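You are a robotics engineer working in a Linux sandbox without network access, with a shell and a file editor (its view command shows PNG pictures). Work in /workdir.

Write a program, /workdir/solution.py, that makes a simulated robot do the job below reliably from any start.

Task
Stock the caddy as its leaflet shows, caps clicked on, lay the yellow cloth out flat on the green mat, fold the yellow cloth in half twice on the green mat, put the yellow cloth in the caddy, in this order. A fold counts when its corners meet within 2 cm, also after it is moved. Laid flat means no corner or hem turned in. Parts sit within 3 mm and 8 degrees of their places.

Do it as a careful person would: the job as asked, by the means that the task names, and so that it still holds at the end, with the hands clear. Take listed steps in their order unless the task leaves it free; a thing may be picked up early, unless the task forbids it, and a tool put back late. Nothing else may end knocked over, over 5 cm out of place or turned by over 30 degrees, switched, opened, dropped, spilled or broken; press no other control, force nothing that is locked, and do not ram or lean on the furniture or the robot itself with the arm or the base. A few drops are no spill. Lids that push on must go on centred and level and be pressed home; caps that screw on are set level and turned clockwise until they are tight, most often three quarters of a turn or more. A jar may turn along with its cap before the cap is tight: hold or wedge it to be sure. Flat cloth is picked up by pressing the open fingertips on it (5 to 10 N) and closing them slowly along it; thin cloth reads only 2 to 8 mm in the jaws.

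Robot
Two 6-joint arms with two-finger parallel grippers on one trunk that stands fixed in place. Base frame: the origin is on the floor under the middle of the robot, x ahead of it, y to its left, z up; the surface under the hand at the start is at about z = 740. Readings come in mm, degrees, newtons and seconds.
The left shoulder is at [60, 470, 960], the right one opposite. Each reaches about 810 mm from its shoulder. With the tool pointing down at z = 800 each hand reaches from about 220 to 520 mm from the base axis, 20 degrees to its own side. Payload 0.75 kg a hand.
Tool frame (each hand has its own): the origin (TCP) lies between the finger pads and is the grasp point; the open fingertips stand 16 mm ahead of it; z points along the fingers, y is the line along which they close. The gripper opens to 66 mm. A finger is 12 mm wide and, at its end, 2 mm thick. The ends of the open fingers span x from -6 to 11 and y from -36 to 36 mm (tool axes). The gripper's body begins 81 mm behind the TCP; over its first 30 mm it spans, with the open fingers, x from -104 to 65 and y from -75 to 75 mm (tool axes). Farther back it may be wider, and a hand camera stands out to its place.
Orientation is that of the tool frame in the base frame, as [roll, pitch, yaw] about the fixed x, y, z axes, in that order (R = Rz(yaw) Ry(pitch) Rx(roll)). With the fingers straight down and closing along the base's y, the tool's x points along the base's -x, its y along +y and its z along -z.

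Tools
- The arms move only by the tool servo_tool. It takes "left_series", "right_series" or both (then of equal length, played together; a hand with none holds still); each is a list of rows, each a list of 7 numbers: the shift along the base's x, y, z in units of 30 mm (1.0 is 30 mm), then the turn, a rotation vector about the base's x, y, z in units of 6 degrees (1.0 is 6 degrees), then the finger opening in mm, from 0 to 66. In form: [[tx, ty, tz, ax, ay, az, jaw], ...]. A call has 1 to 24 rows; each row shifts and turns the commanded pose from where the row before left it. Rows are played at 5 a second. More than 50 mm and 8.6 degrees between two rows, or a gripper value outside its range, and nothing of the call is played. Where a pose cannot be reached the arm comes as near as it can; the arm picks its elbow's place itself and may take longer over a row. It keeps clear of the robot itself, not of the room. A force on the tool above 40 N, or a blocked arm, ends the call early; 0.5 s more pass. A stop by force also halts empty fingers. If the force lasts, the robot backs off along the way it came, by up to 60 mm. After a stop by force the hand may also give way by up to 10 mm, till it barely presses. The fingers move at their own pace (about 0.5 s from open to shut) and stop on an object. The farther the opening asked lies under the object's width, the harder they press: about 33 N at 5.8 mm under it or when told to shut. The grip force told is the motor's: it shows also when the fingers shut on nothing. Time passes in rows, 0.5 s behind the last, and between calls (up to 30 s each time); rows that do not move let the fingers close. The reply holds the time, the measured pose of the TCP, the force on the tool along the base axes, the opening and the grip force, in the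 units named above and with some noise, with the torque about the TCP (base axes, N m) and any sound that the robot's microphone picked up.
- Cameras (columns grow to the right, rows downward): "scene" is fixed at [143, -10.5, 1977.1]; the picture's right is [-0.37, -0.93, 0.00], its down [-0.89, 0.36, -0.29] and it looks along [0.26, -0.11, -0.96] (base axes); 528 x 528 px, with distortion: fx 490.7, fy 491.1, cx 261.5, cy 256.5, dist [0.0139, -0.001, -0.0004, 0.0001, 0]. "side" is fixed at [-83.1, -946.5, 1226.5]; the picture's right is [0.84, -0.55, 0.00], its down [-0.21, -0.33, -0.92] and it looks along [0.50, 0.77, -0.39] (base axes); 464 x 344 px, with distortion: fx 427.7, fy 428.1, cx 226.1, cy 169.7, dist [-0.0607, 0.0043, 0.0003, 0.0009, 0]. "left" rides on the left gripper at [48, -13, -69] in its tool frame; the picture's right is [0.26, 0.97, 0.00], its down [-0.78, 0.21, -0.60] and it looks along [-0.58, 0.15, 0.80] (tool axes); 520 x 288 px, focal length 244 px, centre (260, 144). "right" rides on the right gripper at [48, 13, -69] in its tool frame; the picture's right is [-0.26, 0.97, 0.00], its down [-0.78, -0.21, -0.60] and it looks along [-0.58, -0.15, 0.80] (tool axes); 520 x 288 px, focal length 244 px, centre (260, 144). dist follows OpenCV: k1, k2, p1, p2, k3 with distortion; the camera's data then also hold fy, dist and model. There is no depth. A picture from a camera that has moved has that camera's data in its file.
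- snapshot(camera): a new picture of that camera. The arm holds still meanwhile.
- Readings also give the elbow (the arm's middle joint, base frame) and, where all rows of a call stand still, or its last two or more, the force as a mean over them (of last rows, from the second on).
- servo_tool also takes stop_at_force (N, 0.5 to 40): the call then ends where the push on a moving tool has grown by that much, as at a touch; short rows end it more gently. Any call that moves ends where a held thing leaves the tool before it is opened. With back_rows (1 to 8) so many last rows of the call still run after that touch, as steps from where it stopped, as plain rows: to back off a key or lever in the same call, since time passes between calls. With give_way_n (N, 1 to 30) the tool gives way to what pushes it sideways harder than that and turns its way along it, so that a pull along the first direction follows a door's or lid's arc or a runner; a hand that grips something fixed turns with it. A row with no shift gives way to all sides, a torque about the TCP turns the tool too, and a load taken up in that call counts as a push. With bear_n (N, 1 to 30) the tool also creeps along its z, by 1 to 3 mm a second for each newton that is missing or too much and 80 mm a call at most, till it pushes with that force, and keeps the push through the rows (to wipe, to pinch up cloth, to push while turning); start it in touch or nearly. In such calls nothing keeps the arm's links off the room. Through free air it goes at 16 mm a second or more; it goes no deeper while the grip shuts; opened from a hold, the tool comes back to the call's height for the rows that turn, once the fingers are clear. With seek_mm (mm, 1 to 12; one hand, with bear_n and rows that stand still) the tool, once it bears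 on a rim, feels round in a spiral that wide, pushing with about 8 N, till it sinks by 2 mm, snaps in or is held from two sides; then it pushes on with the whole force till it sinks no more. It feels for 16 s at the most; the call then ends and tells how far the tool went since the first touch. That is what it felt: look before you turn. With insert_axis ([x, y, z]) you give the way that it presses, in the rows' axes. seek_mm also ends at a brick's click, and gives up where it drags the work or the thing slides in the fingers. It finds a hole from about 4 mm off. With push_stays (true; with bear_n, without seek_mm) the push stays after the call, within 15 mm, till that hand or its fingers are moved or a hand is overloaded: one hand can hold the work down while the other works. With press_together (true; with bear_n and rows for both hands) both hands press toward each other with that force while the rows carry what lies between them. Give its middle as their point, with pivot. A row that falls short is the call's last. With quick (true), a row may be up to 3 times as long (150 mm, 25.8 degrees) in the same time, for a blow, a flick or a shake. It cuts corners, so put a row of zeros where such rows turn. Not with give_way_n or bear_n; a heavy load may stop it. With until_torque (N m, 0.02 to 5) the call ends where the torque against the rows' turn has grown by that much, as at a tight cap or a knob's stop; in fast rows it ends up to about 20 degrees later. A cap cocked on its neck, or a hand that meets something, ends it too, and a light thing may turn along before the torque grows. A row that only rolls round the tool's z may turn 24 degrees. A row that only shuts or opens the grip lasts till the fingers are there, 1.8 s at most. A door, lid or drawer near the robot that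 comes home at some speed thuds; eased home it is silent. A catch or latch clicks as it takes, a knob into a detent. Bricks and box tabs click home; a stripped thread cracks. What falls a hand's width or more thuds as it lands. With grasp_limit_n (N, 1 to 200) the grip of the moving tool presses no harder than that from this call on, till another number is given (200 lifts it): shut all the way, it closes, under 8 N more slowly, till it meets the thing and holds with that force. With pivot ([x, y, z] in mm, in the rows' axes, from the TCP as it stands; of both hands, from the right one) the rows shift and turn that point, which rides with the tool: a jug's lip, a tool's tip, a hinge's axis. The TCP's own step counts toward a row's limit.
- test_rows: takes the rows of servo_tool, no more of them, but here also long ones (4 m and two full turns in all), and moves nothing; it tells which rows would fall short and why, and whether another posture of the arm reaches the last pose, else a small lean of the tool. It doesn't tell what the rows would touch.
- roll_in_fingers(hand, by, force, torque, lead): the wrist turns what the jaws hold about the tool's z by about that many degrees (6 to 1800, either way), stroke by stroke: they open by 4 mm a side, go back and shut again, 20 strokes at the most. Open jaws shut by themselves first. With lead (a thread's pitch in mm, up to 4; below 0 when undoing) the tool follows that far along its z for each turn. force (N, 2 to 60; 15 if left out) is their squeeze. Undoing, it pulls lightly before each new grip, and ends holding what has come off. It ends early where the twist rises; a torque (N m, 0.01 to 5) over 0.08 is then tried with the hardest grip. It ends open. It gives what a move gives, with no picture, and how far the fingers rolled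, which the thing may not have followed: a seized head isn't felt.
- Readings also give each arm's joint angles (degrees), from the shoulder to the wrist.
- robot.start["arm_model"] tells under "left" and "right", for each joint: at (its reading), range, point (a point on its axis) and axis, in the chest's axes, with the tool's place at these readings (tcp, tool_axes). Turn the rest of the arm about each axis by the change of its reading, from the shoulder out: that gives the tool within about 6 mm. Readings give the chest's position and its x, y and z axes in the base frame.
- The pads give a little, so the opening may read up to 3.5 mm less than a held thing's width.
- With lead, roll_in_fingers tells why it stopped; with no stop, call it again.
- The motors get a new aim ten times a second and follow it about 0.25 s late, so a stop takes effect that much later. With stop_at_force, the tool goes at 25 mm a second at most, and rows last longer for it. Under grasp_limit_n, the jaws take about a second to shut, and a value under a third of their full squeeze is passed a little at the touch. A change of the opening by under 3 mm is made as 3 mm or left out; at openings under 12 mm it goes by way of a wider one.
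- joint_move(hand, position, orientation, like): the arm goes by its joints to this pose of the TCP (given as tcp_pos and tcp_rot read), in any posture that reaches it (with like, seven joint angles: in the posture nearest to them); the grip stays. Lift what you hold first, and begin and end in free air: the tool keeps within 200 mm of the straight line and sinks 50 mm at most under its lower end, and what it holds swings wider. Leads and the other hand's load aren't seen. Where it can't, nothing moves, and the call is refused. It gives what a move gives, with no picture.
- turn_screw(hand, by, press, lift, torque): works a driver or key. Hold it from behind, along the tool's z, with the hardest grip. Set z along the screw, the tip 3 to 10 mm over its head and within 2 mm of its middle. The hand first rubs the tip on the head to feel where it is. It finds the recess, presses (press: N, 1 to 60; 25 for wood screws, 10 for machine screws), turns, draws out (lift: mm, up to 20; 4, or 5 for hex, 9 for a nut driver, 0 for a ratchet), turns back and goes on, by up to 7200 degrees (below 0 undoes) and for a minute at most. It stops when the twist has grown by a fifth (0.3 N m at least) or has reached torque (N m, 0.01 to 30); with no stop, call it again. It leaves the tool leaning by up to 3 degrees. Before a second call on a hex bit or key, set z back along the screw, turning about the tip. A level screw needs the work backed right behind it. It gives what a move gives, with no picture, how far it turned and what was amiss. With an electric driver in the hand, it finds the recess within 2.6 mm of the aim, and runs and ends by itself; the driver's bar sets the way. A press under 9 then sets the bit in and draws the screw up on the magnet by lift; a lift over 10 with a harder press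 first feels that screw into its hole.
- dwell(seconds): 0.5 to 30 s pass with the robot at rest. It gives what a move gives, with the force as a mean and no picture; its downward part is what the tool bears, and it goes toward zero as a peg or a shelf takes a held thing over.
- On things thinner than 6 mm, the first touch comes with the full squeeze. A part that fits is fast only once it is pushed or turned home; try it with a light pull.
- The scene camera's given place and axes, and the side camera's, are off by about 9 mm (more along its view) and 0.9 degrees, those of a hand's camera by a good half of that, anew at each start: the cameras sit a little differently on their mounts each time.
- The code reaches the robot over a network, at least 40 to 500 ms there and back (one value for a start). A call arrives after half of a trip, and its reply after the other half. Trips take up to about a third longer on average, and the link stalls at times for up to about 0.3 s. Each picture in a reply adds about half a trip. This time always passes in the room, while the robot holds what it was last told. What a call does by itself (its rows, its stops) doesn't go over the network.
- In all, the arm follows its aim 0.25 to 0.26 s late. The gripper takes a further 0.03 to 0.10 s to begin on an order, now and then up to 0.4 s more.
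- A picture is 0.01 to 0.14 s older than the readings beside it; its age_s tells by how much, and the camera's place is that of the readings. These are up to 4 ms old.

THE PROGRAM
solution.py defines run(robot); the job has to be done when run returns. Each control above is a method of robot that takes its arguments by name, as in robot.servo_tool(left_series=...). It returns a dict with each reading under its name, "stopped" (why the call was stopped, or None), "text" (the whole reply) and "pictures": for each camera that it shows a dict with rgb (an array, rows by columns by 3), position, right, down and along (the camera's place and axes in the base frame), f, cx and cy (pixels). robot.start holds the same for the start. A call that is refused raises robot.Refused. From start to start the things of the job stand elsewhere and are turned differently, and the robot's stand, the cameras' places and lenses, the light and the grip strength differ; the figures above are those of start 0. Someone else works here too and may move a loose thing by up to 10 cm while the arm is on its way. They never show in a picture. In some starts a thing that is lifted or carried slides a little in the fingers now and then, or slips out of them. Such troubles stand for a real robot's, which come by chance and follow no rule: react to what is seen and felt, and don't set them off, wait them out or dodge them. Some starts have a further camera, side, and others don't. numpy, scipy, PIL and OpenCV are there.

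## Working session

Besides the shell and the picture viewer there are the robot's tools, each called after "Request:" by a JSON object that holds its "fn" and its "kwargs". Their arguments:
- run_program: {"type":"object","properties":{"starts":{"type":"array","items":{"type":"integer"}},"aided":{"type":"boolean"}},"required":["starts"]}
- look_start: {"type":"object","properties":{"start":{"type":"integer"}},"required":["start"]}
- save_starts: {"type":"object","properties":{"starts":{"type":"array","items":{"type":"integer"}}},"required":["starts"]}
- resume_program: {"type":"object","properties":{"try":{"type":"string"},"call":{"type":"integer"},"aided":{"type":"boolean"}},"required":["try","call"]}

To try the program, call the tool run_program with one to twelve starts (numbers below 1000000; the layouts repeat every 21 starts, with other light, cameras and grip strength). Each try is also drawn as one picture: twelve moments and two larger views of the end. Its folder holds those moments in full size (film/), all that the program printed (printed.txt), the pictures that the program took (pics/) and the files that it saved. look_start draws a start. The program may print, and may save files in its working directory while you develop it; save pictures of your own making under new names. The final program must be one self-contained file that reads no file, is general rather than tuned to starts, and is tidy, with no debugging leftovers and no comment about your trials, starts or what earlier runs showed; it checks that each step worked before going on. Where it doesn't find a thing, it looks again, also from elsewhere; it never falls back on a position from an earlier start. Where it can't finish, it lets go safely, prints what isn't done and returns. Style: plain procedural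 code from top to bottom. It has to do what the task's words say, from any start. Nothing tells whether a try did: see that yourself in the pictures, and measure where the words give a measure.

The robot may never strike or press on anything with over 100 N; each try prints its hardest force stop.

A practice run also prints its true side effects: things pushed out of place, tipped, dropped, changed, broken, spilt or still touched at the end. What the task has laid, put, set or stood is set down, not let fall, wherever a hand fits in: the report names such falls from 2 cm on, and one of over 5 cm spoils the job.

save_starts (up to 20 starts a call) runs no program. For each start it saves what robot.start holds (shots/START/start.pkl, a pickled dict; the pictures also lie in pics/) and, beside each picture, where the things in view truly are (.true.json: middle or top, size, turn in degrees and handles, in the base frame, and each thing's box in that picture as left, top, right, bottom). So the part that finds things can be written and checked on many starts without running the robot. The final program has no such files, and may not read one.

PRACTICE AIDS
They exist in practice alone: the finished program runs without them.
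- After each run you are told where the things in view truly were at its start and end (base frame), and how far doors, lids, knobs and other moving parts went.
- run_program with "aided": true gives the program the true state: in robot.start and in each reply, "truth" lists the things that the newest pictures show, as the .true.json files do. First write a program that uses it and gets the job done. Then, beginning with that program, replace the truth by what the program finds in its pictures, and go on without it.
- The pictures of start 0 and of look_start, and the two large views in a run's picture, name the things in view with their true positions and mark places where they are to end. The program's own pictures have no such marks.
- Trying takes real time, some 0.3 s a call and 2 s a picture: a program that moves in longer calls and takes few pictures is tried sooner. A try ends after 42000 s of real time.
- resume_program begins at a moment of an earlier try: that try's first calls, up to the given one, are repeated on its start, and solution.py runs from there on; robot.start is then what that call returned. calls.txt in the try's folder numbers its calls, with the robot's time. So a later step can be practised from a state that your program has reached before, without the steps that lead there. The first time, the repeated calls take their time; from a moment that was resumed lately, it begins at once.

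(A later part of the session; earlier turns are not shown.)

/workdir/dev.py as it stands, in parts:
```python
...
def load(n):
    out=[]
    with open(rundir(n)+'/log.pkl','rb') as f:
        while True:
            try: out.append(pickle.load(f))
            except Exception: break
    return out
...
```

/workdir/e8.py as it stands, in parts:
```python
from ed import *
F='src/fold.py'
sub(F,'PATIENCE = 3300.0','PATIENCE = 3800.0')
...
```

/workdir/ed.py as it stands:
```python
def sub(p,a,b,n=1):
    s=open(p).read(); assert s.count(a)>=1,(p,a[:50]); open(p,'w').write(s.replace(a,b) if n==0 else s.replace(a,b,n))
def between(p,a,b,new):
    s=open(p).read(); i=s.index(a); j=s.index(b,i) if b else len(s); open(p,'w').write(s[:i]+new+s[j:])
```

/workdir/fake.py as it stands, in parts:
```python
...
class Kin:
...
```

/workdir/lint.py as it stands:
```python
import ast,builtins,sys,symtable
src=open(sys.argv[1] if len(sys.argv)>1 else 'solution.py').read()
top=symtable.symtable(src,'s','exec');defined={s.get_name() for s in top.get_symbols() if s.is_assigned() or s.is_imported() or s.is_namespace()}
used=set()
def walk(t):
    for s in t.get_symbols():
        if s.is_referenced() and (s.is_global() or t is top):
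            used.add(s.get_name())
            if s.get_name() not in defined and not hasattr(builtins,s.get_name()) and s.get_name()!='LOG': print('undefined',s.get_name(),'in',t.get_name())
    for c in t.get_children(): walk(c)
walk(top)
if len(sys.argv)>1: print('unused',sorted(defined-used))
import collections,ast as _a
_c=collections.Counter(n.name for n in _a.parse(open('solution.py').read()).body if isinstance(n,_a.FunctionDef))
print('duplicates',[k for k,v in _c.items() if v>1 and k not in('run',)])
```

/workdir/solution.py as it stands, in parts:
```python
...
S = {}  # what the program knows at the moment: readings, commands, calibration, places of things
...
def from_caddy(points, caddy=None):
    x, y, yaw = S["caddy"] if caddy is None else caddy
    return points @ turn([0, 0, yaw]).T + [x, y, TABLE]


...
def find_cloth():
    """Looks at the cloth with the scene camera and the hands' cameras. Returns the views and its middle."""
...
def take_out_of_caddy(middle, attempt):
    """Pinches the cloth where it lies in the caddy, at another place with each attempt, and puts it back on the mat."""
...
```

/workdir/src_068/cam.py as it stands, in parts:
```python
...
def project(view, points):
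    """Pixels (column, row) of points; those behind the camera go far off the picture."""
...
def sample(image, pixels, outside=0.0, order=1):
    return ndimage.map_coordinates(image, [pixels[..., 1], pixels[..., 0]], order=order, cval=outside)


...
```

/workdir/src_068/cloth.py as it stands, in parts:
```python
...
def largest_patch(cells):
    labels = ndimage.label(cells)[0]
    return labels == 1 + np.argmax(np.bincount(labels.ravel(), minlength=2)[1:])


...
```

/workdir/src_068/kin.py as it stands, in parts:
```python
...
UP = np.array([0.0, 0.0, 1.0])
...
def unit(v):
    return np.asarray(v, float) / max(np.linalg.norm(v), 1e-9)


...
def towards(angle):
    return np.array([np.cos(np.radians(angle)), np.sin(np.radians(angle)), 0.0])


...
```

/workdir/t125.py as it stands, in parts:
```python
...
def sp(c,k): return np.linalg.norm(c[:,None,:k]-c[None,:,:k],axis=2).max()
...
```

```bash
cd /workdir && cat > t129.py <<'E'
# smoke test of the final build on a kinematic stand-in
import sys,os,pickle,types,time,numpy as np
from dev import load
import fake
run='/workdir/runs/067_start114'; L=load(run)
def state(n):
    with open(run+'/state.pkl','rb') as f:
        while True:
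            try: k,v=pickle.load(f)
            except EOFError: break
            if k<=n: st=v
    return st
n=354; st=state(n); rep=[r for i,_,_,r in L if i<=n and 'time' in r][-1]; P={}
for i,_,_,r in L:
    if i<=n: P.update(r.get('pictures') or {})
os.makedirs('/tmp/sm',exist_ok=True); os.chdir('/tmp/sm')
M=types.ModuleType('m'); exec(open('/workdir/solution.py').read(),M.__dict__)
rb=fake.Kin(rep,P); rb.start=dict(time=0)
def setup():
    M.S.clear(); M.S.update(st[0]); M.S.update(robot=rb,reading=rep,fingers=dict.fromkeys(M.HANDS))
M.begin=lambda r:None; M.prepare=setup; M.stock=lambda n:None; M.has_moved=lambda *a:False; M.shows_cloth=lambda p:0
sq=lambda x,y,a,b:np.array([[x,y,740],[x+a,y,740],[x+a,y+b,740],[x,y+b,740.]])
count=[0]
def spread():
    views,mid=M.find_cloth(); count[0]+=1
    if count[0]>2: M.take_out_of_caddy(np.array([470,-260,740.]),0)
    return sq(280,-130,294,294),views
c=M.S
real=M.see_folded
def caddy(): return M.from_caddy(np.array([[-100,-70,0],[47,-70,0],[47,77,0],[-100,77,0.]]))
seq=[lambda:sq(280,-30,147,294),lambda:sq(280,120,147,147)]+[lambda:sq(280,-30,147,294),lambda:sq(280,120,147,147),caddy]*3
def see(f):
    v,_=M.find_cloth(); c=seq.pop(0)(); real(f); return c,v
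rl=M.top_layer_lag; lags=[25,10,10,10,40,10,10,10,10]
def lag(c,s): print('   real lag',rl(c,s)); return lags.pop(0)
M.spread_cloth=spread; M.see_folded=see; M.top_layer_lag=lag
rp=M.pat
def pat(*a): print('pat',a); rp(*a)
M.pat=pat
t=time.time(); M.run(rb); print(time.time()-t)
E
python3 t129.py; grep -n "dbg\|report(\|shots\|# dev\|truth" solution.py; sed -n '/^def overshoot/,/^def ready/p' solution.py
```

```text
Fold 1 is askew; its edges are straight within 5 mm.
pat (array([427., 264., 740.]), array([-0., -1., -0.]))
Fold 2 is askew; its edges are straight within 5 mm.
   real lag inf
The top corner shows 25 mm within the pad's outline; 20 mm will do from there.
The cloth is laid out anew.
Fold 1 is askew; its edges are straight within 5 mm.
pat (array([427., 264., 740.]), array([-0., -1., -0.]))
Fold 2 is askew; its edges are straight within 5 mm.
   real lag inf
The top corner shows 10 mm within the pad's outline; 20 mm will do from there.
   real lag inf
The top corner shows 10 mm within the pad's outline; 28 mm will do from there.
Fold 2 is askew; its edges are straight within 5 mm.
   real lag inf
The top corner shows 10 mm within the pad's outline; 20 mm will do from there.
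   real lag inf
The top corner shows 40 mm within the pad's outline; 28 mm will do from there.
The cloth is laid out anew.
Fold 1 is askew; its edges are straight within 5 mm.
pat (array([427., 264., 740.]), array([-0., -1., -0.]))
Fold 2 is askew; its edges are straight within 5 mm.
   real lag inf
The top corner shows 10 mm within the pad's outline; 20 mm will do from there.
   real lag inf
The top corner shows 10 mm within the pad's outline; 28 mm will do from there.
Fold 2 is askew; its edges are straight within 5 mm.
   real lag inf
The top corner shows 10 mm within the pad's outline; 20 mm will do from there.
   real lag inf
The top corner shows 10 mm within the pad's outline; 28 mm will do from there.
The caddy is stocked, and the cloth lies folded in it.
11.155234813690186
def overshoot(corners):
    """How far the second fold, if it has just been made, has carried the upper corners past the lower ones."""
    if "lower corner" not in S:
        return 0
    corner, along = S.pop("lower corner")
    return (corners[np.linalg.norm(corners - corner, axis=1).argmin()] - corner) @ along


def top_layer_lag(corners, slope):
    """Looks down a slope at the pad's loose corners. Returns how far the top one shows within the layers under it.

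    The top layer is the plain surface that ends at the pad's outline or at the shadow under its own hem."""
    i, steps = np.argmax(corners @ towards(45)), np.arange(-55, 20.0)
    corner, axes = corners[i] + 12 * UP, [unit(corners[i] - corners[i - k]) for k in (1, 3)]
    view = peer_at(corner - 18 * sum(axes), [0, -1, -slope])
    pixels = project(view, corner + steps[:, None, None] * axes[0] + steps[:, None] * axes[1])
    cloth = sample(colour_map(view, "cloth"), pixels) > 0.4
    shade = np.log(ndimage.gaussian_filter(sample(view["rgb"][..., :2].mean(2), pixels), 0.8) + 5)
    plain = ndimage.binary_opening(cloth & (ndimage.grey_closing(shade, 9) - shade < 0.06), np.ones((9, 9)))
    if not plain.any():
        return np.inf
    top, all_layers = np.argwhere(largest_patch(plain)), np.argwhere(cloth)
    tip = top[top.sum(1).argmax()]
    return np.linalg.norm(all_layers[(all_layers > tip - 25).all(1)].max(0) - tip)


def corners_meet(corners, allowance):
    """Checks the pad's loose corners from high up, and then from lower down, where a corner that stands up shows."""
    for slope, limit in ((2, 20.5 + allowance), (1, 28 + 3 * allowance)):
        lag = top_layer_lag(corners, slope)
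        print(f"The top corner shows {lag:.0f} mm within the pad's outline; {limit:.0f} mm will do from there.")
        if lag > limit:
            return False
    return True


def see_folded(folds):
    """Looks at the cloth. Returns its corners and the views if it lies folded so many times with its edges flush."""
    views, middle = find_cloth()
    height = 2 + 4 * folds
    if over_caddy(middle):
        views, height = [into_caddy(view) for view in views], height + TRAY_MIDDLE[2]
    corners, flaw = rectangle_of(outline_of(cloth_chart(views, middle, (height,))))
    sides = np.sort(sides_of(corners)) - SIDE / np.array([2, 2, folds, folds])
    if folds == 1:
        excess = flaw - 7.8, -8 - sides.min(), sides[1] - 9, sides[3] - 14
    else:
        excess = flaw - 14, -13 - sides.min(), sides.max() - 16, overshoot(corners) - 13.5
    flush = max(excess) < leeway()
    print(f"Fold {folds} {'lies flush' if flush else 'is askew'}; its edges are straight within {flaw:.0f} mm.")
    return (corners, views) if flush else None


def ready(poses, opening, corners, views):
```

```bash
cd /workdir && cat > t130.py <<'E'
from t125 import *
def lag2(v,W,thr=0.06,op=9):
    corners=v['corners']; view=v['view']
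    i, steps = np.argmax(corners @ towards(45)), np.arange(-W, 20.0)
    corner, axes = corners[i] + 12 * UP, [unit(corners[i] - corners[i - k]) for k in (1, 3)]
    pixels = project(view, corner + steps[:, None, None] * axes[0] + steps[:, None] * axes[1])
    cloth = sample(v['cloth'], pixels) > 0.4
    shade = np.log(ndimage.gaussian_filter(sample(view["rgb"][..., :2].mean(2), pixels), 0.8) + 5)
    plain = ndimage.binary_opening(cloth & (ndimage.grey_closing(shade, 9) - shade < thr), np.ones((op, op)))
    L=largest_patch(plain)
    top, all_layers = np.argwhere(L), np.argwhere(cloth)
    tip = top[top.sum(1).argmax()]
    im=np.dstack([sample(view['rgb'][...,c],pixels) for c in range(3)]).astype(np.uint8).copy(); im[L&~ndimage.binary_erosion(L)]=(0,0,255)
    return np.linalg.norm(all_layers[(all_layers > tip - 25).all(1)].max(0) - tip), L.sum()/cloth.sum(), im
if __name__=='__main__':
  T=[]
  for key in (('caddy','A'),('caddy','B'),('mat','B')):
    for v in V:
        if (v['where'],v['k'])==key:
            r=[lag2(v,W) for W in (55,75,95,120)]
            print(key,v['run'][9:],v['cyc'],'3D %.0f'%sp(v['true'],3),[round(x[0]) for x in r],[round(float(x[1]),2) for x in r])
            if key[1]=='A': T.append(cv2.resize(r[2][2],None,fx=2.5,fy=2.5))
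  T+=[T[0]*0]*(-len(T)%6); cv2.imwrite('v/c.png',np.vstack([np.hstack(T[i:i+6]) for i in range(0,len(T),6)])[...,::-1])
E
python3 t130.py
```

```text
('caddy', 'A') 115 1 3D 14 [19, 19, 19, 19] [0.64, 0.73, 0.79, 0.83]
('caddy', 'A') 116 1 3D 14 [14, 14, 14, 14] [0.77, 0.84, 0.87, 0.88]
('caddy', 'A') 117 1 3D 29 [34, 34, 34, 34] [0.52, 0.63, 0.67, 0.64]
('caddy', 'A') 118 1 3D 24 [27, 27, 27, 27] [0.58, 0.71, 0.79, 0.84]
('caddy', 'A') 119 1 3D 25 [29, 29, 29, 29] [0.59, 0.71, 0.79, 0.81]
('caddy', 'A') 119 2 3D 18 [26, 26, 26, 26] [0.6, 0.73, 0.8, 0.83]
('caddy', 'A') 119 3 3D 9 [9, 9, 9, 9] [0.8, 0.84, 0.85, 0.84]
('caddy', 'A') 120 1 3D 18 [23, 23, 23, 23] [0.67, 0.76, 0.82, 0.85]
('caddy', 'A') 120 2 3D 23 [19, 19, 19, 19] [0.68, 0.76, 0.79, 0.74]
('caddy', 'A') 121 1 3D 19 [19, 19, 19, 19] [0.66, 0.76, 0.81, 0.82]
('caddy', 'A') 122 1 3D 18 [16, 16, 16, 16] [0.72, 0.79, 0.81, 0.76]
('caddy', 'A') 122 2 3D 15 [20, 20, 20, 20] [0.72, 0.8, 0.82, 0.78]
('caddy', 'A') 123 2 3D 38 [43, 43, 43, 43] [0.35, 0.57, 0.67, 0.73]
('caddy', 'A') 124 1 3D 21 [21, 21, 21, 21] [0.58, 0.69, 0.75, 0.76]
('caddy', 'A') 125 1 3D 8 [9, 9, 9, 9] [0.82, 0.86, 0.86, 0.87]
('caddy', 'A') 125 2 3D 23 [27, 27, 27, 27] [0.33, 0.64, 0.73, 0.79]
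('caddy', 'A') 126 1 3D 24 [26, 26, 26, 26] [0.62, 0.71, 0.78, 0.81]
('caddy', 'B') 115 1 3D 14 [23, 23, 23, 23] [0.54, 0.66, 0.75, 0.78]
('caddy', 'B') 116 1 3D 14 [25, 25, 25, 25] [0.58, 0.7, 0.77, 0.84]
('caddy', 'B') 117 1 3D 29 [36, 36, 36, 36] [0.49, 0.62, 0.7, 0.72]
('caddy', 'B') 118 1 3D 24 [30, 30, 30, 30] [0.52, 0.67, 0.77, 0.81]
('caddy', 'B') 119 1 3D 25 [30, 30, 30, 30] [0.58, 0.7, 0.77, 0.8]
('caddy', 'B') 119 2 3D 18 [32, 32, 32, 32] [0.54, 0.69, 0.78, 0.8]
('caddy', 'B') 119 3 3D 9 [11, 11, 11, 11] [0.76, 0.8, 0.82, 0.8]
('caddy', 'B') 120 1 3D 18 [27, 27, 27, 27] [0.63, 0.73, 0.81, 0.83]
('caddy', 'B') 120 2 3D 23 [32, 32, 32, 32] [0.57, 0.7, 0.77, 0.79]
('caddy', 'B') 121 1 3D 19 [22, 22, 22, 22] [0.64, 0.73, 0.8, 0.81]
('caddy', 'B') 122 1 3D 18 [21, 21, 21, 21] [0.64, 0.73, 0.79, 0.82]
('caddy', 'B') 122 2 3D 15 [26, 26, 26, 26] [0.62, 0.73, 0.8, 0.81]
('caddy', 'B') 123 2 3D 38 [7, 58, 58, 58] [0.35, 0.55, 0.65, 0.71]
('caddy', 'B') 124 1 3D 21 [23, 23, 23, 23] [0.56, 0.65, 0.71, 0.72]
('caddy', 'B') 125 1 3D 8 [13, 13, 13, 13] [0.78, 0.82, 0.83, 0.82]
('caddy', 'B') 125 2 3D 23 [29, 50, 29, 29] [0.32, 0.35, 0.72, 0.78]
('caddy', 'B') 126 1 3D 24 [34, 34, 34, 34] [0.55, 0.67, 0.75, 0.78]
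('mat', 'B') 115 1 3D 19 [24, 24, 24, 24] [0.51, 0.68, 0.78, 0.85]
('mat', 'B') 116 1 3D 24 [29, 29, 29, 29] [0.57, 0.69, 0.78, 0.85]
('mat', 'B') 117 1 3D 33 [38, 38, 38, 38] [0.42, 0.58, 0.68, 0.75]
('mat', 'B') 118 1 3D 22 [32, 32, 32, 32] [0.57, 0.69, 0.78, 0.84]
('mat', 'B') 119 1 3D 20 [26, 26, 26, 26] [0.65, 0.75, 0.77, 0.82]
('mat', 'B') 119 2 3D 22 [25, 25, 25, 25] [0.62, 0.72, 0.78, 0.85]
('mat', 'B') 119 3 3D 29 [42, 42, 42, 42] [0.44, 0.61, 0.72, 0.81]
('mat', 'B') 120 1 3D 15 [27, 27, 27, 27] [0.62, 0.72, 0.76, 0.83]
('mat', 'B') 120 2 3D 22 [36, 36, 36, 36] [0.52, 0.68, 0.76, 0.84]
('mat', 'B') 121 1 3D 11 [18, 18, 18, 18] [0.59, 0.71, 0.79, 0.86]
('mat', 'B') 122 1 3D 31 [35, 35, 35, 35] [0.56, 0.7, 0.79, 0.86]
('mat', 'B') 122 2 3D 16 [28, 28, 28, 28] [0.54, 0.66, 0.74, 0.82]
('mat', 'B') 123 1 3D 12 [15, 15, 15, 15] [0.72, 0.78, 0.83, 0.88]
('mat', 'B') 123 2 3D 37 [53, 58, 58, 58] [0.24, 0.47, 0.58, 0.7]
('mat', 'B') 124 1 3D 23 [29, 29, 29, 29] [0.44, 0.57, 0.68, 0.78]
('mat', 'B') 125 1 3D 10 [10, 10, 10, 10] [0.74, 0.79, 0.82, 0.87]
('mat', 'B') 125 2 3D 21 [29, 29, 29, 29] [0.4, 0.58, 0.68, 0.78]
('mat', 'B') 126 1 3D 16 [20, 20, 20, 20] [0.6, 0.72, 0.78, 0.85]
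```

View /workdir/v/c.png

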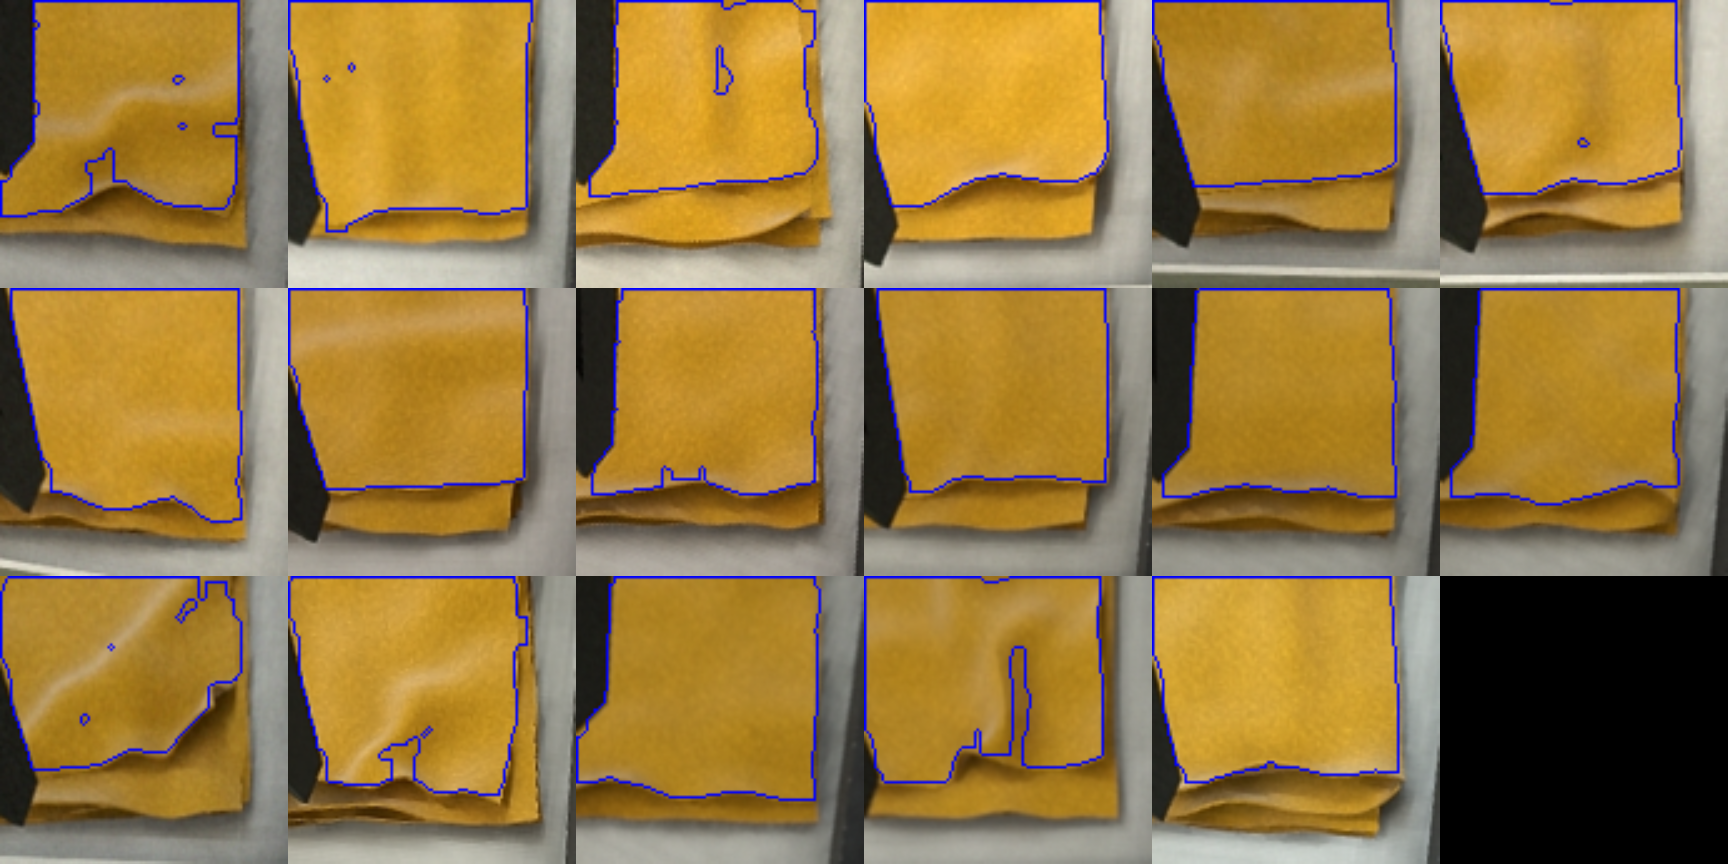

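```bash
cd /workdir && python3 - <<'E'
from ed import *
sub('src/fold.py','np.arange(-55, 20.0)','np.arange(-110, 20.0)')
E
python3 strip.py solution.py && python3 lint.py solution.py && python3 t129.py | tail -3 && cp solution.py sol_069.py && cp -r src src_069; df -h /workdir | tail -1
```

```text
2396 lines; longest 128
unused ['run']
duplicates []
The top corner shows 10 mm within the pad's outline; 28 mm will do from there.
The caddy is stocked, and the cloth lies folded in it.
12.176570415496826
/dev/vda        252G  9.0G   73G  12% /
```

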